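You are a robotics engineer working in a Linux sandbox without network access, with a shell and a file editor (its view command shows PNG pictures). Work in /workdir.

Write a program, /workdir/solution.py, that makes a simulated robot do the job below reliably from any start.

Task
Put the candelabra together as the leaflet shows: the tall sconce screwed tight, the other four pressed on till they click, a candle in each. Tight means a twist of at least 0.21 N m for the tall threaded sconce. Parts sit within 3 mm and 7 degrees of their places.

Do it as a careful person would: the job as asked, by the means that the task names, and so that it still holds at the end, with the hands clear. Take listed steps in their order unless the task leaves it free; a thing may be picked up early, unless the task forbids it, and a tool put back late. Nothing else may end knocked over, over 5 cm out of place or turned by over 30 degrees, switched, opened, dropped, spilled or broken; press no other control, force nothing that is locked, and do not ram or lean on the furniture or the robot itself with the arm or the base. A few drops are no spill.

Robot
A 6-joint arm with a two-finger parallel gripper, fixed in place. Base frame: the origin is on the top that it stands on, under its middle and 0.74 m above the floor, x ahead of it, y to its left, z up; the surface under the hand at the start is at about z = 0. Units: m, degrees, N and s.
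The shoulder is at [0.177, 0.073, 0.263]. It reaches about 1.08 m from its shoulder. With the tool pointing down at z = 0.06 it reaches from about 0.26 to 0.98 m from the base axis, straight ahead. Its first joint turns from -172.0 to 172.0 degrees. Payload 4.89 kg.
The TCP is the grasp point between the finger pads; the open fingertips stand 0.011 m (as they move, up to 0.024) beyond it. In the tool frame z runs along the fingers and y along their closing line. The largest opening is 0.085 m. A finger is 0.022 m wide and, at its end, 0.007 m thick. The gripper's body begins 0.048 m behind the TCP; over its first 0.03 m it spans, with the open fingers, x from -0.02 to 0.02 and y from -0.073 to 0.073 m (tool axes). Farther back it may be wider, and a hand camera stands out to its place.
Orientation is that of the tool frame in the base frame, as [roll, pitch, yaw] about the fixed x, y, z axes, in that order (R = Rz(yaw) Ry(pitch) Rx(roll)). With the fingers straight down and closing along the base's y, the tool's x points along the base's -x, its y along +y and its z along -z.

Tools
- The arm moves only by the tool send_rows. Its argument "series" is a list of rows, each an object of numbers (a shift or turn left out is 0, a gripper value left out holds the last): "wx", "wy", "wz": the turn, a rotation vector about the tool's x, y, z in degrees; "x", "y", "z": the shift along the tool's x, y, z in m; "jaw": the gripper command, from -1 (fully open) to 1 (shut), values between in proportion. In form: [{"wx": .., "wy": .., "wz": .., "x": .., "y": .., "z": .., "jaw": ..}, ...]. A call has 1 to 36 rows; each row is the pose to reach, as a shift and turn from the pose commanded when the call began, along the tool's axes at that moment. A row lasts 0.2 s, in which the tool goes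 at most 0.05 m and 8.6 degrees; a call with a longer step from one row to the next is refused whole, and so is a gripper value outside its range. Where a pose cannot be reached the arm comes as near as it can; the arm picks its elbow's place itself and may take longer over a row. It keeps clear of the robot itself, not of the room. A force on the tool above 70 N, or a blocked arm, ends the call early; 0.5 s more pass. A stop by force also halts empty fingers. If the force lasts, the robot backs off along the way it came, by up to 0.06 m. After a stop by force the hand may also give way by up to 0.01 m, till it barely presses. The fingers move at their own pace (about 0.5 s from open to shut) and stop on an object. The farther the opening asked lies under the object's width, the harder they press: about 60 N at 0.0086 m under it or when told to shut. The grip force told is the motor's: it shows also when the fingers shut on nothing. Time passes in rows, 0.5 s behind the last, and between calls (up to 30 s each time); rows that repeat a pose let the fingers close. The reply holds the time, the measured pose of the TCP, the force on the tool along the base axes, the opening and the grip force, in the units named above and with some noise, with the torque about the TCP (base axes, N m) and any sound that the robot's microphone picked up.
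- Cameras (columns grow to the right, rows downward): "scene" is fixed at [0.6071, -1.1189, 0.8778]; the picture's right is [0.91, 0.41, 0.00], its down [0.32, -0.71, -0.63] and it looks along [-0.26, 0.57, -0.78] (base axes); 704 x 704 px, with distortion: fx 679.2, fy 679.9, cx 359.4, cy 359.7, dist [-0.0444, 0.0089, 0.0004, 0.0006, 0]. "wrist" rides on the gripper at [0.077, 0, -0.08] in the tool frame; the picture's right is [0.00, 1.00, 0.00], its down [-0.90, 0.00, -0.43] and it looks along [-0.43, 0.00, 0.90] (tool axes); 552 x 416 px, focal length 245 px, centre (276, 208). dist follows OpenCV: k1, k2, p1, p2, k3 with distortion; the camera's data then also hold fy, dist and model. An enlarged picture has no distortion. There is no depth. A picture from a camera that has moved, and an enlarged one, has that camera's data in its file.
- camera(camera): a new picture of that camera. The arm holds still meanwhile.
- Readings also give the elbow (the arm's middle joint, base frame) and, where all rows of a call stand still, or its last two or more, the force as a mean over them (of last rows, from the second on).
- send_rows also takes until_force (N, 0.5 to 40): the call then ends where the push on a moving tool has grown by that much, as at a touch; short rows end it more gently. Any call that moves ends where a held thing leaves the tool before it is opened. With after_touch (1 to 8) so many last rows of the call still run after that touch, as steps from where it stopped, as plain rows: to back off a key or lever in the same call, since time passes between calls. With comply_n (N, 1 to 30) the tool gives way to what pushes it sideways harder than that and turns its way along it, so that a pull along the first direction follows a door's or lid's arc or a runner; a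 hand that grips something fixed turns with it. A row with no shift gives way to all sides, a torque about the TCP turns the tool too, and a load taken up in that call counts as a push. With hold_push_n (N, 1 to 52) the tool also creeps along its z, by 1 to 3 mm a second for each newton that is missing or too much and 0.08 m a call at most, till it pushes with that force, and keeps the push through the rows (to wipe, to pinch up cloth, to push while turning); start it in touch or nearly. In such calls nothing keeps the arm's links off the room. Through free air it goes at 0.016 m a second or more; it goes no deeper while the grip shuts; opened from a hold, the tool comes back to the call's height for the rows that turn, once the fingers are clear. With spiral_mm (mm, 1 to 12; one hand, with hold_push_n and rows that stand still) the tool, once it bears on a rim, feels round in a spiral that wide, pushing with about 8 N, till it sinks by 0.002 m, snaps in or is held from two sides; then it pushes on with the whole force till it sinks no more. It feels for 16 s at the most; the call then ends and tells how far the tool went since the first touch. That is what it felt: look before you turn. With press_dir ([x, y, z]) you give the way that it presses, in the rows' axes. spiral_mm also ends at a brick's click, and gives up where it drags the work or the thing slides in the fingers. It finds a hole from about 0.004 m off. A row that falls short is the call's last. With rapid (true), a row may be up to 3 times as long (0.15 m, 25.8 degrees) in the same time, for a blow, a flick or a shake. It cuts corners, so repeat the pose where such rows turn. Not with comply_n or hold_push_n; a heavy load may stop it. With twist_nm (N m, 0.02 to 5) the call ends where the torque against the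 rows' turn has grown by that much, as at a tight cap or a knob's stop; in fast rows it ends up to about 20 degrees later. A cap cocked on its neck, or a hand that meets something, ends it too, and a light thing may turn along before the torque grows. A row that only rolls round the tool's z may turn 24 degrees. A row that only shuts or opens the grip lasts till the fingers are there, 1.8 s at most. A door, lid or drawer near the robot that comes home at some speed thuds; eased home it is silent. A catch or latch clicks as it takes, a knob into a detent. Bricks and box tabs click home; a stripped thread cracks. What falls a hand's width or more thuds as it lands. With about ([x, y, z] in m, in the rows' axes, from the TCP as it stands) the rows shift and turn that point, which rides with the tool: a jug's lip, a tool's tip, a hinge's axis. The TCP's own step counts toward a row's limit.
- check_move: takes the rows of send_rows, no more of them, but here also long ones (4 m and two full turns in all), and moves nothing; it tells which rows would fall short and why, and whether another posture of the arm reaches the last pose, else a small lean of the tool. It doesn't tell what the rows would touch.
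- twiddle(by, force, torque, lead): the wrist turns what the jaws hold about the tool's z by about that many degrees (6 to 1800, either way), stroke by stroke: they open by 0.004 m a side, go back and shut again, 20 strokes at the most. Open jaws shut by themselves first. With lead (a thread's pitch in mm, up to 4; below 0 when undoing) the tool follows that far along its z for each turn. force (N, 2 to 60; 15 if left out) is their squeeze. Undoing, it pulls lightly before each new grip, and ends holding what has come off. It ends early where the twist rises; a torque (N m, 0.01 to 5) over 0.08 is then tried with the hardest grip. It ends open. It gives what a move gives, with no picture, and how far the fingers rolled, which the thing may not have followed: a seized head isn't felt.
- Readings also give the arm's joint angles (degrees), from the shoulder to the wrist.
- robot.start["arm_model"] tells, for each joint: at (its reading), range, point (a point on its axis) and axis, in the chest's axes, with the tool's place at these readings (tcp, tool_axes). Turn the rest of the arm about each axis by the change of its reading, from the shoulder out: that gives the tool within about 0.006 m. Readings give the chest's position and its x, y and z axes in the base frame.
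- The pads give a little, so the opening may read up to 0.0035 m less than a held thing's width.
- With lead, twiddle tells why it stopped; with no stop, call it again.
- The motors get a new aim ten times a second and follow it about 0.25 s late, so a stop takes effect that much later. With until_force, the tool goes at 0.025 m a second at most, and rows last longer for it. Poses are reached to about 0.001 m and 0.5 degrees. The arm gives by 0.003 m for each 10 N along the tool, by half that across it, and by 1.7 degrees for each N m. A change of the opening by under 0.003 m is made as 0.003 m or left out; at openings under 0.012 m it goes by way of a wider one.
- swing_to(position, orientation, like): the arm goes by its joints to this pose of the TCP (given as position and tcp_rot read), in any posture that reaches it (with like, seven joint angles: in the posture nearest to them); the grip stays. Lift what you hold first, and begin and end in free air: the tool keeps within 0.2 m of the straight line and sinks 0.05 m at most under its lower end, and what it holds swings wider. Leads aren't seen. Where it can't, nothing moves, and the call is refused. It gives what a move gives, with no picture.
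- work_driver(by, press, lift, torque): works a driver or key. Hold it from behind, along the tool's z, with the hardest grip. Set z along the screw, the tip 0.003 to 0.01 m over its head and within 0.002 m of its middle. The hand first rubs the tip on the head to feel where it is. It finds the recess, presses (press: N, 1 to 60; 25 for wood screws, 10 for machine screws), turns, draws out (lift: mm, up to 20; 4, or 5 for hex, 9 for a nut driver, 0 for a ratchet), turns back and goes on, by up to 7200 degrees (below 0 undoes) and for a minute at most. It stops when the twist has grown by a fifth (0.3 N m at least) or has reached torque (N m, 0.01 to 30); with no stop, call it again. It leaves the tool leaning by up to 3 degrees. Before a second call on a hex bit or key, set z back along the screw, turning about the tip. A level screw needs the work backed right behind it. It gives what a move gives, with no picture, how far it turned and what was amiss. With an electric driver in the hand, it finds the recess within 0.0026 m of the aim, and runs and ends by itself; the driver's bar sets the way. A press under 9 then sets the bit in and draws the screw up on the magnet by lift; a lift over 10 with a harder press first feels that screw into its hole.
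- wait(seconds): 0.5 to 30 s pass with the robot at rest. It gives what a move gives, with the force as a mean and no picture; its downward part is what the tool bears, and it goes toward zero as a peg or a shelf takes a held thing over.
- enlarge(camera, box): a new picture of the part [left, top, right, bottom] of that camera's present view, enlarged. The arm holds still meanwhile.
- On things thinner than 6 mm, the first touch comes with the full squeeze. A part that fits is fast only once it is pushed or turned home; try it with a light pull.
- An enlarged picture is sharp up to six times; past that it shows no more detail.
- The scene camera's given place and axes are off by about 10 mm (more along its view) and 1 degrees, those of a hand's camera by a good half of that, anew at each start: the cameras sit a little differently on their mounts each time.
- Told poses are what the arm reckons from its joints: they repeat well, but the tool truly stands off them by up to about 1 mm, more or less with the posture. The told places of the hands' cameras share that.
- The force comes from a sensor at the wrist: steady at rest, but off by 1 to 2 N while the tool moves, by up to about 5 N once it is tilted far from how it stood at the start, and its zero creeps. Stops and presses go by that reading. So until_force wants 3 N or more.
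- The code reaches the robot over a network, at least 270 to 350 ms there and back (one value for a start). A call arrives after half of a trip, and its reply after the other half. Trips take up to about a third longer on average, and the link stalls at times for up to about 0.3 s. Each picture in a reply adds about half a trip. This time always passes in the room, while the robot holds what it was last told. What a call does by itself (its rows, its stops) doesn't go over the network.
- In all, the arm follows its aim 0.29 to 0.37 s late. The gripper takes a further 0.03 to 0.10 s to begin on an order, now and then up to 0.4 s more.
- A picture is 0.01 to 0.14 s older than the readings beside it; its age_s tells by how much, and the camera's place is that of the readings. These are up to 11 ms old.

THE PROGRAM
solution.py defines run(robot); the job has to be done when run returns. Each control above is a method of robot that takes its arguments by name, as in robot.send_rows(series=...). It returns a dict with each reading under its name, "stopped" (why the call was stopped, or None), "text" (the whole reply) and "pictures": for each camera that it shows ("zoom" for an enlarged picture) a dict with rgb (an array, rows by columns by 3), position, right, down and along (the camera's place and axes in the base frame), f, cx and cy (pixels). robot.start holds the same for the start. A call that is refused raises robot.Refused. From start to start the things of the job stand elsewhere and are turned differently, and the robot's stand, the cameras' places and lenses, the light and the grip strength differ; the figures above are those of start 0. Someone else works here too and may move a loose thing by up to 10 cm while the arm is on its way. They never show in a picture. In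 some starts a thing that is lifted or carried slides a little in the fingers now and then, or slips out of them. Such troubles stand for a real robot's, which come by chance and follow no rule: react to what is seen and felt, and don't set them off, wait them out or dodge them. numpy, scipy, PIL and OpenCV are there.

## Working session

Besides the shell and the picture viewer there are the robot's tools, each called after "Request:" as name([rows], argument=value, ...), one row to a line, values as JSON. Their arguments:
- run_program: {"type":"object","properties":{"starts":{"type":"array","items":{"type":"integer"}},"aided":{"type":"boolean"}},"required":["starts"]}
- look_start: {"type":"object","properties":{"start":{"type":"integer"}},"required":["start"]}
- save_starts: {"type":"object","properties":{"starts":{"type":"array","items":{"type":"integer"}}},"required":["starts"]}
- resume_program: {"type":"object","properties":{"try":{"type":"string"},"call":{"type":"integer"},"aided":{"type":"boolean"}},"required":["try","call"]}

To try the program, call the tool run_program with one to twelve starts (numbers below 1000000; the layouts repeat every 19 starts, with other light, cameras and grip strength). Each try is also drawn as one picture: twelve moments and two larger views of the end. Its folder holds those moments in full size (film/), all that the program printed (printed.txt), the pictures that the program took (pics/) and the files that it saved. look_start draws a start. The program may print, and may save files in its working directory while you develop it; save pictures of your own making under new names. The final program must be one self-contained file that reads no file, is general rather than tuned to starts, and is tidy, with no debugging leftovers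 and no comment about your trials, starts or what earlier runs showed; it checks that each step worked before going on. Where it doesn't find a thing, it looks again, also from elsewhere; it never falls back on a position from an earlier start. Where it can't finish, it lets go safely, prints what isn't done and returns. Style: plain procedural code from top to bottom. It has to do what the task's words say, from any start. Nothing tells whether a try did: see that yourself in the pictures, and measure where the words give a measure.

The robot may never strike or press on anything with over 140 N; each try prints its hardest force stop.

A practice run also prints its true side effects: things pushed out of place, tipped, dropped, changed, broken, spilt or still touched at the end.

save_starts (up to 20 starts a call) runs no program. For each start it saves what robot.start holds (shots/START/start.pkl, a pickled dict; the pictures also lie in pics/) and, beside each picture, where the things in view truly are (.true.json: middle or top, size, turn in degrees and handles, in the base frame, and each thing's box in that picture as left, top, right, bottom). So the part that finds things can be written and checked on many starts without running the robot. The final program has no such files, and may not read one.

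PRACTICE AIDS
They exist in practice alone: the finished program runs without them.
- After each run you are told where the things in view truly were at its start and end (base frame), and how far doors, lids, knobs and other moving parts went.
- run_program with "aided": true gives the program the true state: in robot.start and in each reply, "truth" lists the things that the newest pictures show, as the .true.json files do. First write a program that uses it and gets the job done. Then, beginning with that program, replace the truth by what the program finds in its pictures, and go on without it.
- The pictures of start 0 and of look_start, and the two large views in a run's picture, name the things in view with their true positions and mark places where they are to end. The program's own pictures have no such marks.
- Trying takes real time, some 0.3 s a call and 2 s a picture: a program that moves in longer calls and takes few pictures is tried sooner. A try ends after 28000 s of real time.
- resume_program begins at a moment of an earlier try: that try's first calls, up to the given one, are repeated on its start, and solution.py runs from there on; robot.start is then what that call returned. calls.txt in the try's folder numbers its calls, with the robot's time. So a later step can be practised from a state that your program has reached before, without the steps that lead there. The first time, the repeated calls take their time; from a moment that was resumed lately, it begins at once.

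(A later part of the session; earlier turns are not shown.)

```bash
cd /workdir; cat src/f_survey.py src/g_plan.py
```

```text
def refresh(job, view):
    """Bring the model up to date with a view: drop the loose parts that are gone and add the new ones."""
    masks = colour_masks(job, view)
    shapes = {thing: silhouette(job, view, thing) for thing in [view.hand, *job.things] if thing.kind is not BOARD}
    layers = np.sum(list(shapes.values()), 0)
    for part in loose_parts(job):
        shown = (shapes[part] > 0) & (layers == 1)
        in_view = in_picture(view, project(view, view.told @ job.mount, middle_of(part)), 15)[0]
        if in_view and shown.sum() > 0.5 * shapes[part].sum() and (
                masks['bare'][shown].mean() > max(0.5, 2 * masks[part.kind.colour][shown].mean())):
            job.things.remove(part)
    return [glimpse for colour in ('iron', 'wax', 'brass', 'oak')
            for glimpse in discover(job, view, masks, [kind for kind in PARTS if kind.colour == colour])]


def study(job, views):
    """Bring the model up to date with views, and with a further one of each thing that they only glimpse."""
    for glimpse in [glimpse for view in views if view for glimpse in refresh(job, view)]:
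        if all(norm(middle_of(part) - glimpse) > part.kind.mesh.radius for part in job.things if part.kind in PARTS):
            view = look_at(job, glimpse, 0.2, 0.5)
            if view:
                refresh(job, view)


def look_around(job, aim):
    study(job, [look_at(job, aim, 0.2, 0.5)])


def close_views(job, target, radius, tilt_choices, distance=None):
    """Views of a target from different sides, one for each choice of the hand's tilts."""
    views = []
    for tilts in tilt_choices:
        view = look_at(job, target, radius, distance, views, tilts)
        views += [view] if view else []
    return views


def locate(job, part, least_match=0.45):
    """Measure a loose part from close by, and tell whether it is there; it may prove to be of another kind."""
    kind, target = part.kind, middle_of(part)
    views = close_views(job, target, kind.mesh.radius + 0.012, [ANY_TILT] * 2)
    if not views:
        return False
    view, others = views[-1], obstacles(job, part)
    found = identify(job, views, colour_masks(job, view), [other for other in PARTS if other.colour == kind.colour],
                     target, covered(job, view, kind.colour, part), others)
    fits = [fit(job, part, views, (4, 3, 6, 8), (3, 1.5, 0.8, 0.5), others)] + [found] * bool(found)
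    for guess in list(fits) if best_of(fits).match < 0.75 else ():
        middle, level = middle_of(guess), levelled(guess.T)[:3, 1]
        ray = (view.told[:3, 3] - middle) / norm(view.told[:3, 3] - middle)
        for nearer, tipped in zip(*grid([-0.006, 0.004, 0.014], np.radians([-15, 0, 15]))):
            nudged = pose(middle + nearer * ray, tipped * level) @ pose(-middle) @ guess.T
            fits.append(fit(job, Record(kind=guess.kind, T=nudged), views, (6, 6, 10, 10), (3, 1.5, 0.8, 0.5), others))
    best = best_of(fits)
    note(job, 'locate', best, views, len(fits))  # dev
    if best.match < least_match or best.sight < 0.4:
        return False
    part.kind, part.T, part.match = best.kind, best.T, best.match
    level_bar = not part.kind.mesh.round and abs(part.T[2, 0]) < 0.02
    if tilt_of(part.T) < (8 if level_bar else 2.5):
        part.T = squared(part.T @ pose(kind.mesh.middle), pose(), 1) @ pose(-kind.mesh.middle)
    corners = apply(part.T, part.kind.mesh.corners)
    gap = (corners[:, 2] - top_under(job, corners)).min()
    if abs(gap) < 4 * MM:
        part.T = shift(z=-gap) @ part.T
        part.T = fit(job, part, views, (2, 0.01, 0.01, 2), (1.5, 0.8, 0.5), others).T
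    for double in loose_parts(job):
        if double is not part and distance_to([part], middle_of(double)[None])[0] < 1 * MM:
            job.things.remove(double)
    note(job, 'rested', Record(kind=part.kind, T=part.T, match=0, sight=0), views[:1], round(gap / MM, 1))  # dev
    return True


def tile_aims(job, along=(-0.33, 0, 0.33), across=(0.03, -0.24)):
    """Points on and beside the board, row by row, from which all of it is seen."""
    rows = [[(x, y, 0) for x in along[::(-1) ** k]] for k, y in enumerate(across)]
    return list(apply(things_of(job, BOARD)[0].T, np.concatenate(rows)))


def find_part(job, kind):
    """A loose part of this kind, freshly measured; where none is known, look about and then farther out."""
    aims, checked = tile_aims(job) + tile_aims(job, (-0.55, -0.18, 0.18, 0.55), (-0.42, -0.1, 0.2)), []
    for _ in range(40):
        while job.lost_at:
            look_around(job, job.lost_at.pop())
        options = [part for part in loose_parts(job) if part.kind.colour == kind.colour and part not in checked]
        if options:
            tries = {part: sum(norm(middle_of(part) - spot) < 0.03 for spot in job.tried_at) for part in options}
            centre = (job.foot.T if job.foot else tool_pose(job))[:3, 3]
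            part = min(options, key=lambda part: (part.kind is not kind, tries[part], norm(middle_of(part) - centre)))
            checked.append(part)
            job.tried_at.append(middle_of(part))
            least_match = max(0.55 - 0.06 * tries[part], 0.42)
            if not (measure_foot(job, part) if part.kind is FOOT else locate(job, part, least_match)):
                forget(job, part)
            elif part.kind is kind:
                return part
        elif aims:
            look_around(job, aims.pop(0))
    raise RuntimeError(f'no {kind.name} was found')


def measure_foot(job, foot):
    """Measure the foot from all round and, while it is bare, with it the way the camera sits on the hand."""
    arms = [thing for thing in job.things if thing.parent is foot and not thing.kind.mesh.round]
    views = close_views(job, apply(foot.T, 0.04 * UP)[0], 0.095, [(0,)] * 4 + [(-25, 25)] * (0 if arms else 4), 0.25)
    for scales in ((5, 3, 2, 1.2, 0.7), (0.7, 0.5, 0.3)):
        found = fit(job, foot, views, (10, 10, 5, 0.01), scales, mount_doubt=1e-9 if arms else 0.005)
        if len(views) < 3 or found.match < 0.4:
            return False
        job.mount, foot.match = found.mount, found.match
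        set_pose(job, foot, found.T)
        square = arms[0] if arms else Record(kind=POST, T=foot.T)
        turned = [Record(kind=square.kind, T=square.T @ turn('z', heading)) for heading in np.arange(-45, 45, 7.5)]
        best = best_of(fit(job, guess, views, (0.3, 0.3, 0.1, 8), others=[]) for guess in turned)
        set_pose(job, foot, foot.T @ turn('z', np.degrees(rotvec_of(inverse(square.T) @ best.T)[2])))
    for arm in arms:
        set_pose(job, arm, fit(job, arm, views, (0.3, 0.1, 0.1, 4), (4, 2, 1, 0.5, 0.3)).T)
    if tilt_of(foot.T) < 1.5:
        set_pose(job, foot, squared(foot.T @ shift(z=0.06), pose(), 1) @ shift(z=-0.06))
    note(job, 'foot', Record(kind=FOOT, T=foot.T, match=found.match, sight=best.match), views, job.mount[:3, 3] / MM)  # dev
    return True


def follow_foot(job):
    """Measure the foot again, after finding it anew if it has been moved."""
    foot = job.foot
    for _ in range(3):
        view = look_at(job, middle_of(foot), 0.2, 0.5)
        found = view and identify(job, [view], colour_masks(job, view), [FOOT], middle_of(foot),
                                  silhouette(job, view, view.hand), [])
        if found:
            set_pose(job, foot, pose(middle_of(found) - middle_of(foot)) @ foot.T)
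        if measure_foot(job, foot):
            return
    raise RuntimeError('the foot is not where it was')


# ---------------------------------------------------------------- the first look round

CELL, CHART_REACH = 0.01, 1.2
CHART = np.dstack([*np.meshgrid(*[np.arange(-CHART_REACH, CHART_REACH, CELL)] * 2), np.zeros((240, 240))])


def board_aims(job):
    """Where to look for the board: where the scene camera shows the most felt, then all round."""
    scene = job.robot.start['pictures']['scene']
    felt = colour_masks(job, Record(smooth=cv2.GaussianBlur(scene['rgb'].astype(np.float32), (0, 0), 2)))['felt']
    count, _, stats, middles = cv2.connectedComponentsWithStats(np.uint8(felt))
    aims = list(apply(turn('z', np.array([0, -50, 50, -100, 100])), np.array([0.55, 0, 0]))[:, 0])
    if count > 1:
        x, y = (middles[1 + stats[1:, cv2.CC_STAT_AREA].argmax()] - [scene['cx'], scene['cy']]) / scene['f']
        ahead = scene['position'] + x * scene['right'] + y * scene['down'] + scene['along']
        aims.insert(0, cast(scene['position'], ahead, 0))
    return aims


def mask_at(job, view, mask, points):
    """A mask's values where the points appear, and whether they are in the picture and clear of the hand."""
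    pixels = project(view, view.told @ job.mount, points)
    x, y = np.moveaxis(np.clip(np.rint(pixels), 0, np.array(mask.shape[::-1]) - 1).astype(int), -1, 0)
    return mask[y, x], in_picture(view, pixels) & (silhouette(job, view, view.hand)[y, x] == 0)


def leaflet_pose(job, board, views):
    """The place behind the board at which the leaflet's panel best covers the paper in the views."""
    x, y, heading = grid(np.arange(-0.25, 0.251, 0.01), np.arange(0.1, 0.301, 0.01), np.arange(-15, 16, 3))
    poses = board.T @ shift(x, y) @ turn('z', heading) @ turn('x', -LEAFLET.lean)
    across, up = grid([-1.05, -0.95, -0.5, 0, 0.5, 0.95, 1.05], [-0.04, 0.04, 0.3, 0.5, 0.7, 0.96, 1.04])
    points = apply(poses, np.c_[across, 0 * up, up] * LEAFLET.mesh.corners.max(0))
    inside, score = (np.abs(across) < 1) & (np.abs(up - 0.5) < 0.5), 0
    for view in views:
        paper = cv2.morphologyEx(np.uint8(colour_masks(job, view)['paper']), cv2.MORPH_CLOSE, np.ones((9, 9)))
        paper, seen = mask_at(job, view, cv2.blur(np.float32(paper), (5, 5)), points)
        score += (seen * (paper - 0.3)) @ np.where(inside, 1, -1)
    return fit(job, Record(kind=LEAFLET, T=poses[score.argmax()]), views, (10, 0.5, 0.2, 2), (8, 4, 2, 1), []).T


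def chart_table(job, board, views):
    """For each cell of the chart, how far it is to where the table is not seen to go on."""
    votes = 0
    for view in views:
        masks = colour_masks(job, view)
        parts = np.max([silhouette(job, view, thing) for thing in [board, *loose_parts(job)]], 0)
        top, seen = mask_at(job, view, masks['bare'] | masks['oak'] | (cv2.dilate(parts, np.ones((7, 7))) > 0), CHART)
        votes += seen * np.where(top, 1.0, -0.5)
    table = cv2.morphologyEx(np.uint8(votes > 0), cv2.MORPH_CLOSE, np.ones((5, 5)))
    return CELL * cv2.distanceTransform(table & (beyond_felt(board, CHART) < 0.26), cv2.DIST_L2, 5)


def beyond_felt(board, points):
    """How far points lie outside the felt's outline; negative inside."""
    return (np.abs((points - board.T[:3, 3]) @ board.T[:3, :2]) - BOARD.solids[0][3:5]).max(-1)


def survey(job):
    """Find the board, the leaflet and the parts from above, and chart the table."""
    job.things, start = [Record(kind=STAND, T=pose(), parent=None)], tool_pose(job)
    follow(job, straight_leg(start, drawn_in(shift(z=max(0.42 - start[2, 3], 0)) @ start)))
    for aim in board_aims(job):
        overview = look_at(job, aim, 0.6, 0.75)
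        if overview:
            discover(job, overview, colour_masks(job, overview), [BOARD])
        if things_of(job, BOARD):
            break
    else:
        raise RuntimeError('the felt board was not found')
    board = things_of(job, BOARD)[0]
    felt = colour_masks(job, overview)['felt'] & (silhouette(job, overview, board) > 0)
    job.balance = FELT / np.median(overview.smooth[felt], 0)
    leaflet = add_thing(job, LEAFLET, leaflet_pose(job, board, [overview]))
    tiles = [view for view in (look_at(job, aim, 0.2, 0.5) for aim in tile_aims(job)) if view]
    found = fit(job, board, [overview, *tiles], (30, 0.3, 0.05, 3), (15, 10, 6, 3, 2, 1), mount_doubt=0.008)
    board.T, job.mount = found.T, found.mount
    leaflet.T = leaflet_pose(job, board, [overview, *tiles])
    for hole in BOARD.holes:
        add_thing(job, CANDLE, board.T @ pose(hole))
    study(job, tiles)
    job.table_room = chart_table(job, board, [overview, *tiles])
    note(job, 'survey', found, [overview, *tiles], [(t.kind.name, (middle_of(t) / MM).round().tolist(), round(tilt_of(t.T))) for t in job.things])  # dev


# ---------------------------------------------------------------- choosing grips and places

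PLAY = 8 * MM
APPROACH = 0.075
HOVER = 0.06
MOST_TILT = 62


@cache
def grips_for(kind, hold):
    """Tool poses in a part's frame that grip it by this hold, with a cost for each."""
    width, low, high = MM * np.array(hold[:3])
    offsets = MM * np.array([0, -7, 7, -14, 14] if kind.mesh.round else [0, -25, 25, -50, 50, -75, 75])
    offset, lean, depth = grid(offsets, np.arange(-180, 180, 7.5), (1, 0.6, 0.2))
    aside, along = (offset, 0) if kind.mesh.round else (0, offset)
    pad = turn('y', 180 + lean) @ shift(aside, 0, depth * ((high - low) / 2 - 1.5 * MM))
    T = shift(along, 0, (low + high) / 2) @ turn('x', hold[3]) @ pad @ shift(z=-fingertip(width))
    way_in = shift(z=1) @ T[:, None] @ shift(z=-np.linspace(0, 0.03, 4))
    gap = distance_to([Record(kind=kind, T=shift(z=1))], apply(way_in, hand_points(width + PLAY)[0])).min((1, 2))
    sound = ((gap > 0.5 * MM) & (np.abs(aside * np.cos(np.radians(lean))) < 7.5 * MM)
             & ((np.abs(aside) < 8 * MM) | (hold[3] == 0)))
    cost = np.abs(along) / 0.025 + np.abs(aside) / 0.005 + np.abs(lean) / 90 + 1.5 * (1 - depth)
    return Record(T=T[sound], width=width, central=offset[sound] == 0, cost=cost[sound])


def room_for_hand(things, poses, width, rise, margin):
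    """Which tool poses leave room for the hand: there, straight above and on the way out along the fingers."""
    good = np.ones(len(poses), bool)
    moves = [(0, back) for back in (0, APPROACH, 0.05, 0.03, 0.012)] + [(up, 0) for up in np.linspace(rise, 0.012, 4)]
    for up, back in moves:
        at = shift(z=up) @ poses[good] @ shift(z=-back)
        good[good] = in_reach(joints_for(at)) & (clearance(things, at, width) > (margin if up or back else 0.8 * MM))
    return good


def make_places(poses, cost=0.0, rise=0.03, final=False, onward=None):
    """Poses for a part, with the room it needs above them and the tool poses that must be able to take it on."""
    return Record(poses=poses, cost=cost, rise=rise, final=final, onward=onward)


def best_place(job, part, places, grip, width):
    """The best of the places for a part held by this grip, or None."""
    poses, others = places.poses @ grip, obstacles(job, part)
    q = joints_for(poses)
    cost = places.cost + effort(job, q, 0.2)
    if places.final:
        entry = places.poses[0, :3, 3] + part.kind.depth * MM * UP
        cost += blocked_sight(job, shift(z=places.rise) @ poses, entry, 0.02) + (part.kind is TALL_SCONCE) * q[:, 5]
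    usable = np.flatnonzero(in_reach(q) & (tilt_of(poses) > 180 - MOST_TILT))
    order = usable[np.argsort(cost[usable])][:96]
    for margin in (5 * MM, 1 * MM):
        for batch in np.array_split(order, len(order) // 12 + 1):
            for k in batch[room_for_hand(others, poses[batch], width + PLAY, places.rise, margin)]:
                if places.onward is None or room_for_hand(others, places.onward[k], width + PLAY, 0.03, -0.01).any():
                    return places.poses[k]
    return None


def plan_grip(job, part, places):
    """The best way to take a part so that the hand can also leave it at one of the places, or None."""
    kind, others = part.kind, obstacles(job, part)
    frames = (levelled(part.T) if kind.symmetry < 90 else part.T) @ turn('z', np.arange(0, 360, kind.symmetry))
    if not len(places.poses):
        return None
    for hold in kind.holds[:1] if places.final else kind.holds:
        grips, leads_on = grips_for(kind, hold), {}
        spins, ids = grid(range(len(frames)), range(len(grips.T)))
        poses = frames[spins] @ grips.T[ids]
        q, tilt = joints_for(poses), 180 - tilt_of(poses)
        end_tilt = 180 - tilt_of(places.poses[[0, -1], None] @ grips.T).max(0)[ids]
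        cost = grips.cost[ids] + (tilt / 40) ** 2 + (end_tilt / 40) ** 2 + 4 * np.abs(poses[:, 2, 1])
        cost += effort(job, q, 0.2)
        usable = in_reach(q) & (np.maximum(tilt, end_tilt) < MOST_TILT)
        if places.final:
            usable &= grips.central[ids] & (end_tilt < (48 if kind is CANDLE else 5))
        order = np.flatnonzero(usable)[np.argsort(cost[usable])]
        for play, margin in ((PLAY, 5 * MM), (PLAY, 1 * MM), (PLAY / 2, 1 * MM)):
            for batch in np.array_split(order, len(order) // 24 + 1):
                for k in batch[room_for_hand(others, poses[batch], grips.width + play, 0.03, margin)]:
                    if ids[k] not in leads_on:
                        leads_on[ids[k]] = best_place(job, part, places, grips.T[ids[k]], grips.width) is not None
                    if leads_on[ids[k]]:
                        return Record(frame=frames[spins[k]], grip=grips.T[ids[k]], width=grips.width, play=play,
                                      shallow=hold[3] % 90 != 0)
    return None


def look_up(chart, points):
    cells = np.clip(np.rint((points + CHART_REACH) / CELL).astype(int), 0, len(chart) - 1)
    return chart[cells[..., 1], cells[..., 0]]


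def chart_gaps(things):
    """For each cell of the chart, how far it is to the nearest of the things, seen from above."""
    outlines = [(apply(thing.T, solid_points(solid, 0.03))[:, :2] + CHART_REACH) / CELL
                for thing in things for solid in thing.kind.solids[thing.kind is BOARD:]]
    return CELL * cv2.distanceTransform(1 - paint(CHART.shape[:2], outlines), cv2.DIST_L2, 5)


def table_spots(job, room):
    """Poses spread over the table and the felt, this far from the table's edge at least."""
    spots = CHART[::2, ::2][job.table_room[::2, ::2] > room]
    return pose(spots + top_under(job, spots)[:, None] * UP)


def lies_flat(job, points):
    """Whether sets of points are wholly over the felt or wholly beside it."""
    beyond = beyond_felt(things_of(job, BOARD)[0], points)
    return (beyond.max(-1) < -3 * MM) | (beyond.min(-1) > 4 * MM)


def awkwardness(points):
    """A cost for points too near to the arm or too far from it for easy work."""
    return 10 * np.maximum(np.abs(norm((points - SHOULDER)[..., :2]) - 0.6) - 0.12, 0)


def rest_places(job, part, tilt):
    """Free flat places where a part can be set down at this tilt, clear of where the candelabra will be."""
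    kind = part.kind
    poses = (table_spots(job, 0.1)[::2, None] @ rest_poses(kind, tilt, np.arange(0, 360, 15))).reshape(-1, 4, 4)
    corners = kind.mesh.corners
    points = apply(poses, corners[::len(corners) // 16 | 1] if kind.mesh.round else load_points(kind)[::7])
    gap = look_up(chart_gaps(obstacles(job, part)), points).min(1)
    if job.foot:
        gap = np.minimum(gap, norm((points - job.foot.T[:3, 3])[..., :2]).min(1) - 0.135)
    spot = poses[:, :3, 3]
    off_felt = top_under(job, spot) == 0
    cost = 50 * np.maximum(0.1 - gap, 0) + awkwardness(spot) + norm(spot - middle_of(part)) + 0.2 * off_felt
    usable = lies_flat(job, points) & (gap > 0.03) & (look_up(job.table_room, points).min(1) > 0.05)
    if not tilt:
        return make_places(poses[usable], cost[usable])
    leaning = pose(kind.mesh.middle) @ turn('y', 225 - tilt) @ shift(z=-0.03)
    onward = poses[:, None] @ leaning @ turn('z', np.array([0, 180]))
    usable = np.tile(np.flatnonzero(usable & in_reach(joints_for(onward), 3).any(1)), 2)
    either_way = turn('z', np.repeat([0, 180], len(usable) // 2))
    return make_places(poses[usable] @ either_way, cost[usable], onward=onward[usable])


def seat_pose(seat):
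    return seat.on.part.T @ seat.offset


def seat_places(seat):
    poses = seat_pose(seat) @ turn('z', np.arange(0, 360, seat.kind.symmetry))
    return make_places(poses, rise=seat.kind.depth * MM + HOVER, final=True)


def foot_place(job):
    """Where the foot should stand, its x along the long arm, and whether that is where it stands now.

    It has to stand flat to take the pressing, with every sconce in reach and the other things clear of
    the arms.
    """
    foot, gaps = job.foot, chart_gaps(obstacles(job, job.foot))
    poses = np.concatenate([foot.T @ turn('z', np.array([0, 90])),
                            (table_spots(job, 0.16)[:, None] @ turn('z', np.arange(0, 180, 15))).reshape(-1, 4, 4)])
    stays, spot = np.arange(len(poses)) < 2, poses[:, :3, 3]
    sconces = apply(poses, MM * np.array([(0, 0, 0), (LONG_ARM.pin, 0, 0), (-LONG_ARM.pin, 0, 0),
                                          (0, SHORT_ARM.pin, 0), (0, -SHORT_ARM.pin, 0)]))
    gap = (look_up(gaps, sconces) - [0.075, 0.023, 0.023, 0.023, 0.023]).min(1)
    way = look_up(gaps, np.linspace(foot.T[:3, 3], spot, 12)).min(0)
    narrow, uphill = way < min(0.085, look_up(gaps, foot.T[:3, 3]) - 0.005), spot[:, 2] > foot.T[2, 3] + 6 * MM
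    cost = (60 * np.maximum(0.09 - gap, 0) + awkwardness(sconces).max(1) + 4 * norm(spot - foot.T[:3, 3])
            + 4 * narrow + uphill - 3 * stays)
    rim = spot[:, None] + apply(turn('z', np.arange(0, 360, 15)), np.array([0.075, 0, 0]))[:, 0]
    usable = np.flatnonzero(lies_flat(job, rim) & (tilt_of(poses) < 1.5) & (gap > 0.025))
    upright = turn('z', np.arange(0, 360, 60)) @ turn('y', 180)
    for k in usable[np.argsort(cost[usable])][:200]:
        if all(room_for_hand(obstacles(job, foot), pose(sconce + 0.11 * UP) @ upright, 0.04, 0.2, 0.01).any()
               for sconce in sconces[k]):
            return poses[k], stays[k]
    raise RuntimeError('there is no room for the candelabra')
```

```bash
cd /workdir; cat src/h_steps.py
```

```text
# ---------------------------------------------------------------- handling parts

def second_look(job, thing, doubt, scales=(1.5, 0.8, 0.5, 0.3), target=None, radius=None):
    """Fit a thing to a new picture taken from where the hand is."""
    view = photograph(job, middle_of(thing) if target is None else target, radius or thing.kind.mesh.radius + 0.012)
    seen = fit(job, thing, [view], doubt, scales)
    note(job, 'second', seen, [view], ((middle_of(seen) - middle_of(thing)) / MM).round(1))  # dev
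    return seen


def grip_part(job, part, plan):
    """Close the fingers on a part, after a last look to see that it is still there.

    A rolled grip on a flat part is shallow on one side, so there the fingers go down until they touch.
    """
    name, part.T = part.kind.name, plan.frame
    set_fingers(job, plan.width + plan.play)
    go_to(job, part.T @ plan.grip @ shift(z=-APPROACH))
    seen = second_look(job, part, (1, 0.1, 0.3, 0.5))
    if seen.match < 0.65 * part.match or norm(middle_of(seen) - middle_of(part)) > 4 * MM:
        raise RuntimeError(f'the {name} is not where it was')
    goal = seen.T @ plan.grip
    settle_at(job, goal @ shift(z=-APPROACH))
    if feel_to(job, goal, 6) and norm((tool_pose(job) - goal)[:3, 3]) > 2 * MM:
        raise RuntimeError(f'the fingers met something on the way to the {name}')
    settle_at(job, goal)
    if plan.shallow:
        feel_to(job, shift(z=-4 * MM) @ goal, 3)
    set_fingers(job, 0)
    if not -3.5 * MM < job.reading['width'] - plan.width < 2 * MM:
        raise RuntimeError(f'the fingers did not close on the {name} as they should')
    job.held, job.held_width = part, plan.width
    job.grasp = pose((inverse(tool_pose(job)) @ goal)[:3, 3] * [1, 0, 1]) @ inverse(plan.grip)


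def lift(job):
    """Raise the held part by feel, as far as there is room."""
    goals = shift(z=np.array([0.075, 0.05, 0.03, 0.012])) @ tool_pose(job)
    gap = clearance(obstacles(job), goals, job.held_width, held_points(job))
    if feel_to(job, goals[np.argmax(np.minimum(gap, 2 * MM))], 9):
        raise RuntimeError(f'the {job.held.kind.name} does not come free')


def let_go(job):
    """Open the fingers a little and draw them back."""
    width = job.held_width if job.held else job.reading['width']
    job.held = None
    set_fingers(job, width + PLAY)
    feel_to(job, drawn_in(tool_pose(job) @ shift(z=-APPROACH)), 10)


def measure_grasp(job):
    """See how the held part sits in the fingers, in which it may have slid."""
    part = job.held
    view = photograph(job, middle_of(part), part.kind.mesh.radius + 0.015)
    held = fit(job, part, [view], (0.4, 1.5, 0.4, 0.4), (1, 0.5, 0.3))
    lower = [Record(kind=part.kind, T=shift(z=-drop) @ part.T) for drop in (0, 0.01, 0.02, 0.03, 0.04)]
    slid = best_of(fit(job, guess, [view], (4, 6, 8, 2), (5, 3, 1.5, 0.8, 0.5, 0.3), obstacles(job)) for guess in lower)
    seen = slid if slid.match > held.match + 0.15 else held
    note(job, 'grasp', seen, [view], '%.2f %.2f %s' % (held.match, slid.match, (middle_of(seen) - middle_of(part)) / MM))  # dev
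    part.T, job.grasp = seen.T, inverse(tool_pose(job)) @ seen.T


def set_down(job):
    """Stand the held part on a free flat spot, as nearly upright as the hand can; the fingers may touch first."""
    part, grip = job.held, inverse(job.grasp)
    for above, tilt in zip(*grid((0.003, 0.015), part.kind.rests)):
        places = rest_places(job, part, tilt)
        places.poses = shift(z=above) @ places.poses
        place = best_place(job, part, places, grip, job.held_width)
        if place is not None:
            goal = shift(z=-above) @ place @ grip
            go_to(job, shift(z=above + 0.03) @ goal)
            if not feel_to(job, shift(z=-0.012) @ goal, 4):
                raise RuntimeError(f'there is nothing under the {part.kind.name}')
            part.T = pose((tool_pose(job) - goal)[:3, 3] * [1, 1, 0]) @ goal @ job.grasp
            return let_go(job)
    raise RuntimeError(f'there is no place to put the {part.kind.name} down')


def move_to_better_rest(job, part):
    """Move a part that cannot be gripped for fitting to a free spot, turning it towards upright.

    Where it cannot be gripped at all, the nearest of the parts that hem it in is moved instead.
    """
    away = {other: norm((middle_of(other) - middle_of(part))[:2]) for other in loose_parts(job)}
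    for other in sorted(away, key=away.get):
        if other is part or away[other] < 0.15 and locate(job, other):
            for tilt in other.kind.rests:
                plan = plan_grip(job, other, rest_places(job, other, tilt))
                if plan:
                    grip_part(job, other, plan)
                    lift(job)
                    return set_down(job)
    raise RuntimeError(f'the {part.kind.name} cannot be gripped where it lies')


def move_foot(job, place):
    """Carry the foot just clear of the table, so that it only slides if the grip is too weak for it."""
    foot = job.foot
    places = make_places(place @ turn('z', np.arange(0, 360, 90)))
    plan = plan_grip(job, foot, places)
    if not plan:
        raise RuntimeError('the foot cannot be gripped where it stands')
    grip_part(job, foot, plan)
    start, goal = tool_pose(job), best_place(job, foot, places, plan.grip, plan.width) @ plan.grip
    height = max(start[2, 3], goal[2, 3]) + 0.022
    first, last = (shift(z=height - T[2, 3]) @ T for T in (start, goal))
    feel_to(job, first, 40)
    if leg_is_clear(obstacles(job), straight_leg(first, last), plan.width, held_points(job), True):
        feel_to(job, last, 30)
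    else:
        travel(job, last)
    feel_to(job, shift(z=goal[2, 3] - 0.012 - tool_pose(job)[2, 3]) @ tool_pose(job), 12)
    let_go(job)


# ---------------------------------------------------------------- the steps of the leaflet

MISHAPS = (RuntimeError, ValueError, cv2.error)
SIDESTEPS = [(1, 1), (-1, -1), (1, -1), (-1, 1), (2, 0), (-2, 0), (0, 2), (0, -2), (0, 0)]


def stand_foot(job):
    """See to it that the foot stands flat with room round it."""
    job.foot = job.foot or find_part(job, FOOT)
    for _ in range(4):
        place, stays = foot_place(job)
        note(job, 'place', Record(kind=FOOT, T=place, match=0, sight=0), [], stays)  # dev
        if stays:
            job.foot.T = place
            return job.foot
        move_foot(job, place)
        if not measure_foot(job, job.foot):
            follow_foot(job)
    raise RuntimeError('the foot does not stand well')


def misfit(seat, part):
    """How far a part is from its seat: sideways, in height and in angle."""
    offset = inverse(seat_pose(seat)) @ part.T
    heading = 0 if part.kind.mesh.round else np.degrees(np.arcsin(min(abs(offset[1, 0]), 1)))
    return norm(offset[:2, 3]), offset[2, 3], max(tilt_of(offset), heading)


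def bring_over(job, seat):
    """Carry the held part to just above its seat, and line it up there by sight."""
    part, parent, depth = job.held, seat.on.part, seat.kind.depth * MM
    place = best_place(job, part, seat_places(seat), inverse(job.grasp), job.held_width)
    if place is None:
        raise RuntimeError(f'the seat of the {part.kind.name} is out of reach')
    offset = inverse(parent.T) @ place
    go_to(job, shift(z=depth + HOVER) @ place @ inverse(job.grasp))
    target, radius = (None, None) if parent.kind.mesh.round else (place[:3, 3], 0.045)
    doubt = (1.2, 0.3, 0.2, 0.5 if parent.kind.mesh.round else 2)
    seen = second_look(job, parent, doubt, (2.5, 1.5, 0.8, 0.5, 0.3), target, radius)
    if seen.match < 0.4:
        raise RuntimeError(f'the {parent.kind.name} is not where it was')
    set_pose(job, parent, seen.T)
    measure_grasp(job)
    home = parent.T @ offset @ inverse(job.grasp)
    settle_at(job, shift(z=depth + HOVER) @ home)
    if not feel_to(job, shift(z=depth + 8 * MM) @ home, 4):
        settle_at(job, shift(z=depth + 8 * MM) @ home)


def sinks_in(job, seat):
    """Lower the held part, giving way sideways, for as long as it goes; tell whether it came down to its seat."""
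    part = job.held
    for _ in range(5):
        if not feel_to(job, shift(z=-misfit(seat, part)[1] - 6 * MM) @ tool_pose(job), 4):
            raise RuntimeError(f'the {part.kind.name} has missed its seat')
        touched = misfit(seat, part)[1]
        bear_down(job, 8, hold_push_n=5, comply_n=2)
        sideways, height, _ = misfit(seat, part)
        note(job, 'lower', Record(kind=part.kind, T=part.T, match=0, sight=0), [], np.array(misfit(seat, part)) / [MM, MM, 1])  # dev
        if touched - height < 2 * MM:
            break
    return height < part.kind.slack * MM and sideways < 8 * MM


def lower_onto(job, seat):
    """Put the held part on its seat; where it catches, lift it, see if it has slid, and try a little to one side."""
    part = job.held
    above = shift(z=(part.kind.depth + 4) * MM - misfit(seat, part)[1]) @ job.aim @ job.grasp
    for x, y in SIDESTEPS:
        if sinks_in(job, seat):
            return
        feel_to(job, shift(z=(above - part.T)[2, 3]) @ job.aim, 12)
        measure_grasp(job)
        settle_at(job, shift(x * MM, y * MM) @ above @ inverse(job.grasp))
    raise RuntimeError(f'the {part.kind.name} does not go onto its seat')


def press_on(job):
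    """Press the held sconce ever harder until it clicks; if no click is heard, try it with a light pull."""
    for force in (16, 24, 30, 36, 42, 48, 52):
        bear_down(job, 12, hold_push_n=force, comply_n=3)
        if job.clicked:
            break
    bear_down(job, 12, hold_push_n=1, comply_n=2)
    if not job.clicked and not feel_to(job, shift(z=5 * MM) @ job.aim, 3):
        raise RuntimeError('the drip sconce does not click on')


def screw_on(job, seat, grip):
    """Run the sconce down from the start of its thread, turning it from right above, and tighten it."""
    part, job.held = job.held, None
    set_fingers(job, job.held_width + PLAY)
    settle_at(job, squared(part.T, seat_pose(seat), UP) @ grip)
    for _ in range(9):
        if take_reading(job, job.robot.twiddle(by=360, force=30, torque=0.42, lead=1.25))['stopped']:
            break
    set_fingers(job, 0)
    part.T = tool_pose(job) @ inverse(grip)
    if not any(send(job, job.aim @ turn('z', np.arange(0.5, 15, 0.5)), twist_nm=0.4)['stopped'] for _ in range(2)):
        raise RuntimeError('the tall sconce does not come tight')


def sits_in(seat, part):
    sideways, height, angle = misfit(seat, part)
    return part.kind is seat.kind and sideways < 3.5 * MM and abs(height) < 3 * MM and angle < 6


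def is_seated(job, seat, part):
    """Whether a look from the hand's place, or failing that a closer one, shows the part in its seat."""
    seen = second_look(job, part, (1.2, 1.5, 1.5, 2))
    note(job, 'seated', Record(kind=part.kind, T=seen.T, match=0, sight=0), [], np.array(misfit(seat, seen)) / [MM, MM, 1])  # dev
    if seen.match > 0.5 and sits_in(seat, seen):
        part.T = seen.T
        return True
    return locate(job, part) and sits_in(seat, part)


def fit_part(job, seat):
    """Fetch a part for this seat, put it there and make it fast."""
    for _ in range(10):
        part = find_part(job, seat.kind)
        plan = plan_grip(job, part, seat_places(seat))
        if plan:
            break
        move_to_better_rest(job, part)
    else:
        raise RuntimeError(f'the {seat.kind.name} cannot be gripped for fitting')
    sideways, height, angle = misfit(seat, part)
    grip_part(job, part, plan)
    job.clicked = False
    if sideways > 3 * MM or height > seat.kind.slack * MM or angle > 6:
        lift(job)
        bring_over(job, seat)
    lower_onto(job, seat)
    if part.kind is DRIP_SCONCE:
        press_on(job)
    if part.kind is TALL_SCONCE:
        screw_on(job, seat, plan.grip)
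    let_go(job)
    part.T = squared(part.T, seat_pose(seat), [1, 1, 0])
    if not is_seated(job, seat, part):
        raise RuntimeError(f'the {seat.kind.name} does not sit right')
    part.T, part.parent = squared(part.T, seat_pose(seat), [1, 1, 0]), seat.on.part
    if part.kind is TALL_SCONCE:
        measure_foot(job, job.foot)
    return part


def put_down_safely(job):
    """Get the hand empty and clear."""
    if job.held and job.held is not job.foot:
        if not feel_to(job, drawn_in(shift(z=0.075) @ tool_pose(job)), 9):
            look_around(job, tool_pose(job)[:3, 3] * [1, 1, 0])
            measure_grasp(job)
            return set_down(job)
    let_go(job)


def persist(job, step, *details):
    """Do a step; after a mishap empty the hand, look things over and try again."""
    job.shunned = []
    for attempt in range(8):
        try:
            if attempt:
                job.shunned.append(job.goal)
                job.lost_at.append(tool_pose(job)[:3, 3] * [1, 1, 0])
                put_down_safely(job)
                if job.foot:
                    follow_foot(job)
                    if not any(thing.parent for thing in job.things):
                        stand_foot(job)
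            return step(job, *details)
        except (*MISHAPS, job.robot.Refused) as mishap:
            print(f'Trying again: {mishap}.')
    raise RuntimeError('too many mishaps')


def plan_seats():
    """The seats in the leaflet's order: which kind goes where on the part of which other seat."""
    def seat(kind, on, z, x=0, heading=0):
        return Record(kind=kind, on=on, offset=shift(x * MM, 0, z * MM) @ turn('z', heading), part=None)

    foot = seat(FOOT, None, 0)
    long_arm, short_arm = seat(LONG_ARM, foot, 56), seat(SHORT_ARM, foot, 98, heading=90)
    tall = seat(TALL_SCONCE, foot, 108)
    drips = [seat(DRIP_SCONCE, arm, 10, side * arm.kind.pin) for arm in (short_arm, long_arm) for side in (1, -1)]
    candles = [seat(CANDLE, drip, 12) for drip in drips[::-1]] + [seat(CANDLE, tall, 21)]
    return [foot, long_arm, seat(BEAD, foot, 66), short_arm, tall, *drips, *candles]


def check_candles(job, seats):
    """Look at each candle once more, and mark its seat as empty if it is no longer in it."""
    for seat in seats:
        if seat.kind is CANDLE and seat.part:
            look_at(job, middle_of(seat.part), 0.08)
            if not is_seated(job, seat, seat.part):
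                seat.part.parent, seat.part = None, None


def run(robot):
    """Look round, fill the seats one by one, check the candles, and take the hand clear."""
    job = Record(robot=robot, reading=robot.start, things=[], foot=None, held=None, clicked=False,
                 mount=pose(), balance=1.0, told_gaps=[], lost_at=[], tried_at=[], dice=np.random.default_rng(0))
    job.aim = job.goal = tool_pose(job)
    seats = plan_seats()
    resume(job, seats)  # dev
    try:
        persist(job, survey)
        for _ in range(3):
            for seat in seats:
                if not seat.part:
                    seat.part = persist(job, fit_part, seat) if seat.on else persist(job, stand_foot)
                    checkpoint(job, seats)  # dev
            persist(job, check_candles, seats)
            if all(seat.part for seat in seats):
                break
    except RuntimeError as mishap:
        print(f'Giving up: {mishap}.')
    try:
        if job.held:
            put_down_safely(job)
        travel(job, drawn_in(shift(z=max(0.4 - tool_pose(job)[2, 3], 0)) @ tool_pose(job)))
    except (*MISHAPS, robot.Refused) as mishap:
        print(f'The hand may not be clear: {mishap}.')
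    missing = [seat.kind.name for seat in seats if not seat.part]
    print('Not fitted: ' + ', '.join(missing) + '.' if missing else 'The candelabra is put together.')
    finish(job, seats)  # dev
```

```bash
cd /workdir; cat src/z_dev.py; cat tmp/sm.py tmp/nv.py tmp/mk.sh tmp/final.sh tmp/ed.py
```

```text
import pickle as _pickle, time as _time
np.set_printoptions(suppress=True, precision=1, linewidth=220)
DEV = Record(calls=0, last='', truth={}, notes=[], log=None, resumed=False, seen=[], drops=[])
_NAMES = {'iron candelabra foot': 'foot', 'long cross arm': 'long arm', 'short cross arm': 'short arm', 'short red candle': 'candle',
          'oak spacer bead': 'bead', 'drip sconce': 'drip sconce', 'tall threaded sconce': 'tall sconce', 'blue felt board': 'board'}
_KINDS = {k.name: k for k in (*PARTS, BOARD, LEAFLET, STAND)}


def _log(text, show=False):
    if DEV.log is None:
        DEV.log = open('trace.txt', 'w')
    DEV.log.write(text + '\n'); DEV.log.flush()
    if show: print(text)


class _Spy:
    def __init__(self, robot):
        self._r = robot
    def __getattr__(self, name):
        value = getattr(self._r, name)
        if name in ('start', 'Refused'): return value
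        def call(**kw):
            DEV.calls += 1
            r = value(**kw)
            t = r.get('truth')
            if t is not None:
                DEV.truth = t['things'] if isinstance(t, dict) else t
                DEV.seen += [u for u in DEV.truth if not any(v['name'] == u['name'] and norm(np.subtract(u['centre'], v['centre'])) < 0.01 for v in DEV.seen)]
            for k in r:
                if 'leant' in k or 'struck' in k or 'rammed' in k: _log('!! call %d %s' % (DEV.calls, k), True)
            if 'position' in r:
                o = {k: (np.round(v, 2).tolist() if k == 'press_dir' else v) for k, v in kw.items() if k != 'series'}
                rows = kw.get('series') or [{}]
                _log('%4d %6.1f %s n%d %s %s -> p%s r%s f%s t%s w%.1f g%.0f %s %s' % (
                    DEV.calls, r['time_s'], name[:4], len(rows), o or '', ('jaw%.2f' % rows[-1]['jaw']) if 'jaw' in rows[-1] else '', np.array(r['position']) / MM,
                    np.array(r['tcp_rot']), np.array(r.get('mean force', r.get('ft_force'))), r['torque'], r['width'] / MM, r['grasp_force'],
                    r.get('heard', ''), (r['stopped'] or '')[:70]))
            return r
        return call


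def trace(job, *a):
    pass


def note(job, tag, found, views, extra=''):
    c = apply(found.T, found.kind.mesh.middle)[0]
    ts = [t for t in DEV.truth if _NAMES.get(t['name']) == found.kind.name]
    err = ''
    if ts and views:
        t = min(ts, key=lambda t: norm(np.array(t['centre']) - c))
        err = ' err %s ttilt %s tyaw %s' % ((c - t['centre']) / MM, t['tilt'], t['yaw'])
    _log('# %d [%d] %.0fs %s %s at %s tilt %.1f yaw %.1f m%.2f s%.2f %s%s' % (len(DEV.notes), DEV.calls, job.reading['time_s'], tag, found.kind.name, c / MM, tilt_of(found.T),
         np.degrees(np.arctan2(found.T[1, 0], found.T[0, 0])), found.match, found.sight, extra, err))
    DEV.notes.append(dict(tag=tag, kind=found.kind.name, T=found.T, mount=job.mount, balance=job.balance, things=[(t.kind.name, t.T) for t in job.things],
                          held=job.things.index(job.held) if job.held else None, truth=DEV.truth, table=getattr(job, 'table_room', None) if tag == 'survey' else None,
                          views=[dict(png=cv2.imencode('.png', v.rgb)[1], told=v.told, tool=v.hand.T, width=2 * (v.hand.kind.solids[0][1] - 3.7 * MM), f=v.f, centre=v.centre) for v in views]))


def checkpoint(job, seats):
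    n = sum(bool(s.part) for s in seats)
    _log('## checkpoint %d after call %d, %.0f s, cpu %.0f' % (n, DEV.calls, job.reading['time_s'], _time.process_time()))
    ix = lambda t: job.things.index(t) if t in job.things else None
    _pickle.dump(dict(things=[(t.kind.name, t.T, ix(t.parent)) for t in job.things], seats=[ix(s.part) for s in seats], foot=ix(job.foot), calls=DEV.calls,
                      **{k: getattr(job, k) for k in ('mount', 'balance', 'told_gaps', 'lost_at', 'tried_at', 'table_room')}), open('check%d.pkl' % n, 'wb'))


def resume(job, seats):
    job.robot = _Spy(job.robot)
    if RESUME:
        d = _pickle.loads(RESUME)
        job.things = [Record(kind=_KINDS[k], T=np.array(T), parent=None, match=0.6) for k, T, _ in d['things']]
        for t, (_, _, p) in zip(job.things, d['things']): t.parent = None if p is None else job.things[p]
        for s, p in zip(seats, d['seats']): s.part = None if p is None else job.things[p]
        job.foot = job.things[d['foot']]; DEV.calls = d['calls']
        for k in ('mount', 'balance', 'told_gaps', 'lost_at', 'tried_at', 'table_room'): setattr(job, k, d[k])
        globals()['survey'] = lambda job: None


def finish(job, seats):
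    _pickle.dump(DEV.notes, open('notes.pkl', 'wb'))
    print('time %.0f calls %d cpu %.0f' % (job.reading['time_s'], DEV.calls, _time.process_time()), job.reading.get('hardest press of base, trunk or arm so far'))


_run = run
def run(robot):
    try:
        _run(robot)
    except Exception:
        _pickle.dump(DEV.notes, open('notes.pkl', 'wb'))
        raise

RESUME = None

OFFSET = False
_bring_over = bring_over
def bring_over(job, seat):
    _bring_over(job, seat)
    if OFFSET:
        a = job.dice.uniform(0, 2 * np.pi); r = MM * {DRIP_SCONCE: 2, CANDLE: 3}.get(seat.kind, 2.5)
        _log('## offset %.1f %.1f' % (r * np.cos(a) / MM, r * np.sin(a) / MM))
        settle_at(job, shift(r * np.cos(a), r * np.sin(a)) @ job.aim)

SURVEY_ONLY = False
_stand_foot = stand_foot
def stand_foot(job):
    if not SURVEY_ONLY: return _stand_foot(job)
    def compare(tag):
        left, out = loose_parts(job) + ([job.foot] if job.foot else []), []
        for t in DEV.seen:
            k = _NAMES.get(t['name'])
            if k in (None, 'board'): continue
            p = min(left, key=lambda p: norm(middle_of(p) - t['centre']), default=None)
            d = norm(middle_of(p) - t['centre']) if p else 9
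            if d > 0.03: out.append('MISSING %s %s' % (k, t['centre'])); continue
            left.remove(p)
            tt = abs(tilt_of(p.T) - t['tilt']); tt = min(tt, abs(180 - tt)) if k == 'bead' else tt
            if p.kind.name != k or d > (0.012 if tag == 'survey' else 0.0028) or tt > (25 if tag == 'survey' else 3.5): out.append('%s as %s d%.0f tilt %.0f/%d' % (k, p.kind.name, d / MM, tilt_of(p.T), t['tilt']))
        print(tag, out, 'EXTRA' if left else '', [(p.kind.name, (middle_of(p) / MM).round().tolist()) for p in left])
    compare('survey')
    job.foot = find_part(job, FOOT); ok = True; ms = ['foot %.2f %s' % (job.foot.match, ok)]
    todo = [p for p in loose_parts(job) if p.kind is not CANDLE] + things_of(job, CANDLE)[:1]
    for p in todo:
        if p in job.things: ms.append('%s %s' % (p.kind.name[:5], '%.2f' % p.match if locate(job, p) else 'FAIL'))
    print(ms, 'bal', job.balance.round(2).tolist(), 'grip?'); job.things = [t for t in job.things if t.kind is not CANDLE or t in todo]
    DEV.seen = [t for t in DEV.seen if 'candle' not in t['name'] or norm(middle_of(todo[-1]) - t['centre']) < 0.03]
    compare('locate')
    finish(job, [])
    raise SystemExit_()
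class SystemExit_(Exception): pass
_run2 = run
def run(robot):
    try: _run2(robot)
    except SystemExit_: pass

DROPS = []
_travel = travel
def travel(job, goal):
    if job.held and job.held.kind.name in DROPS and job.dice.uniform() < 0.7:
        legs = find_route(job, job.aim, goal, job.reading['width'], held_points(job))
        if legs:
            DROPS.remove(job.held.kind.name)
            k = int(np.argmax([leg_rows(leg, 0.04)[-1] for leg in legs]))
            for leg in legs[:k]: follow(job, leg)
            follow(job, legs[k][:max(2, int(len(legs[k]) * job.dice.uniform(0.1, 1)))])
            lost, job.held = job.held, None
            _log('## DROP %s at %s' % (lost.kind.name, middle_of(lost) / MM))
            set_fingers(job, job.held_width + 0.012); set_fingers(job, 0); job.held = lost
            take_reading(job, job.reading)
    return _travel(job, goal)

STOP_AFTER = 99
_checkpoint = checkpoint
def checkpoint(job, seats):
    _checkpoint(job, seats)
    if sum(bool(s.part) for s in seats) >= STOP_AFTER: raise RuntimeError('stop here')

LIFT_DROPS = []
_lift = lift
def lift(job):
    if job.held.kind.name in LIFT_DROPS and job.dice.uniform() < 0.4:
        LIFT_DROPS.remove(job.held.kind.name)
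        feel_to(job, shift(*job.dice.uniform(-0.001, 0.001, 2), job.dice.uniform(0.028, 0.075)) @ tool_pose(job), 9)
        lost, job.held = job.held, None
        _log('## DROP %s at %s' % (lost.kind.name, middle_of(lost) / MM))
        set_fingers(job, job.held_width + 0.012); set_fingers(job, 0); job.held = lost
        take_reading(job, job.reading)
    return _lift(job)

_resume = resume
def resume(job, seats):
    _resume(job, seats)
    if DROPS or LIFT_DROPS: job.dice = np.random.default_rng(int(job.robot.start['pictures']['wrist']['rgb'].sum()))
"""compact summary of a run's notes: only the unusual ones"""
import sys,re
for run in sys.argv[1:]:
    print('==',run)
    prev=None
    for l in open(f'/workdir/runs/{run}/trace.txt'):
        l=l.rstrip()
        if l.startswith('##'): print(l[3:].split(', cpu')[0].replace('checkpoint','CP').replace('after call','@'),end=' | '); continue
        if l.startswith('#'):
            m=re.match(r'# (\d+) \[(\d+)\] (\d+)s (\w+) (.*?) at \[(.*?)\] tilt ([\d.]+) yaw (\S+) m([\d.]+) s([\d.]+) (.*)',l)
            tag,kind,tilt,match,rest=m[4],m[5],float(m[7]),float(m[9]),m[11]
            e=re.search(r'err \[(.*?)\] ttilt (\d+)',rest)
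            bad=False
            if e and tag not in('rested',):
                err=[float(x) for x in e[1].split()]; bad=max(abs(err[0]),abs(err[1]))>1.9 or abs(err[2])>2.4 or abs(tilt-float(e[2]))>2.5
            if tag in('locate','second','grasp','foot') and match<0.56: bad=True
            if tag=='lower':
                v=[float(x) for x in re.search(r'\[(.*?)\]',rest)[1].split()]; bad=v[0]>1.5 or v[1]>(7 if kind.startswith('tall') else 3) or v[2]>1.5
            if tag=='seated':
                v=[float(x) for x in re.search(r'\[(.*?)\]',rest)[1].split()]; bad=v[0]>1.8 or abs(v[1])>1.5 or v[2]>2
            if tag=='place' or tag=='locate' and (tilt>3 or kind==prev): bad=True
            if tag=='locate': prev=kind if kind not in ('candle','drip sconce') else None
            if bad: print('\n  ',l[2:190],end='')
        elif re.search(r'thud|crack|left the|blocked|above 70|clatter|knock',l): print('\n  !!',l[:230],end='')
    print()
from dev import *
import lib
def notes(run): return pickle.load(open(glob.glob(f'/workdir/runs/{run}*/notes.pkl')[0] if '/' not in run else run,'rb'))
KINDS={k.name:k for k in (*PARTS,BOARD,LEAFLET,STAND)}
def nview(v):
    rgb=cv2.imdecode(v['png'],-1)
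    return Record(rgb=rgb,told=v['told'],hand=Record(kind=hand_kind(v['width']),T=v['tool']),f=v['f'],centre=v['centre'],smooth=cv2.GaussianBlur(rgb.astype(np.float32),(0,0),0.9))
def njob(n):
    job=Record(things=[Record(kind=KINDS[k],T=T.copy(),parent=None) for k,T in n['things']],mount=n['mount'],balance=n['balance'],held=None,foot=None,lost_at=[],tried_at=[],shunned=[],dice=np.random.default_rng(0),views=[nview(v) for v in n['views']])
    job.found=Record(kind=KINDS[n['kind']],T=n['T'],parent=None)
    same=[t for t in job.things if t.kind is job.found.kind]
    job.thing=min(same,key=lambda t:norm(middle_of(t)-middle_of(job.found))) if same else None
    return job
if __name__=='__main__':
    N=notes(sys.argv[1]); ims=[]; labs=[]
    for a in sys.argv[4:]:
        k,_,sel=a.partition(':'); n=N[int(k)]; job=njob(n)
        for i,v in enumerate(job.views):
            if sel and str(i) not in sel: continue
            others=[t for t in job.things if t is not job.thing]
            im=draw(job,v,[t for t in others if t.kind is not STAND] if n['tag'] in('survey','foot') else [],1,blockers=None)
            for u in outline(v,v.told@job.mount,job.found.kind.mesh,job.found.T,others)[1]: cv2.circle(im,(int(u[0]*16),int(u[1]*16)),12,(255,0,255),-1,cv2.LINE_AA,4)
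            ims.append(im); labs.append('%s.%d %s'%(k,i,n['tag']))
    sheet(ims,int(sys.argv[2]),int(sys.argv[3]),'tmp/g.png',labs)
cd /workdir; cat src/[a-z]_*.py > tmp/lib.py; cp tmp/lib.py solution.py
if [ -n "$1" ]; then python3 -c "
import sys; print('RESUME =', repr(open(sys.argv[1],'rb').read()))" $1 >> solution.py; fi
cd /workdir; cat src/[a-y]_*.py | grep -v '# dev$' > solution.py
python3 -c "import ast;ast.parse(open('solution.py').read())"; wc solution.py
def edit(p,*pairs):
    p='/workdir/src/'+p; s=open(p).read()
    for a,b in pairs:
        assert s.count(a)==1,(p,a,s.count(a))
        s=s.replace(a,b)
    open(p,'w').write(s)
def between(p,a,b,new):
    p='/workdir/src/'+p; s=open(p).read(); i=s.index(a); j=s.index(b,i) if b else len(s)
    open(p,'w').write(s[:i]+new+s[j:])
```

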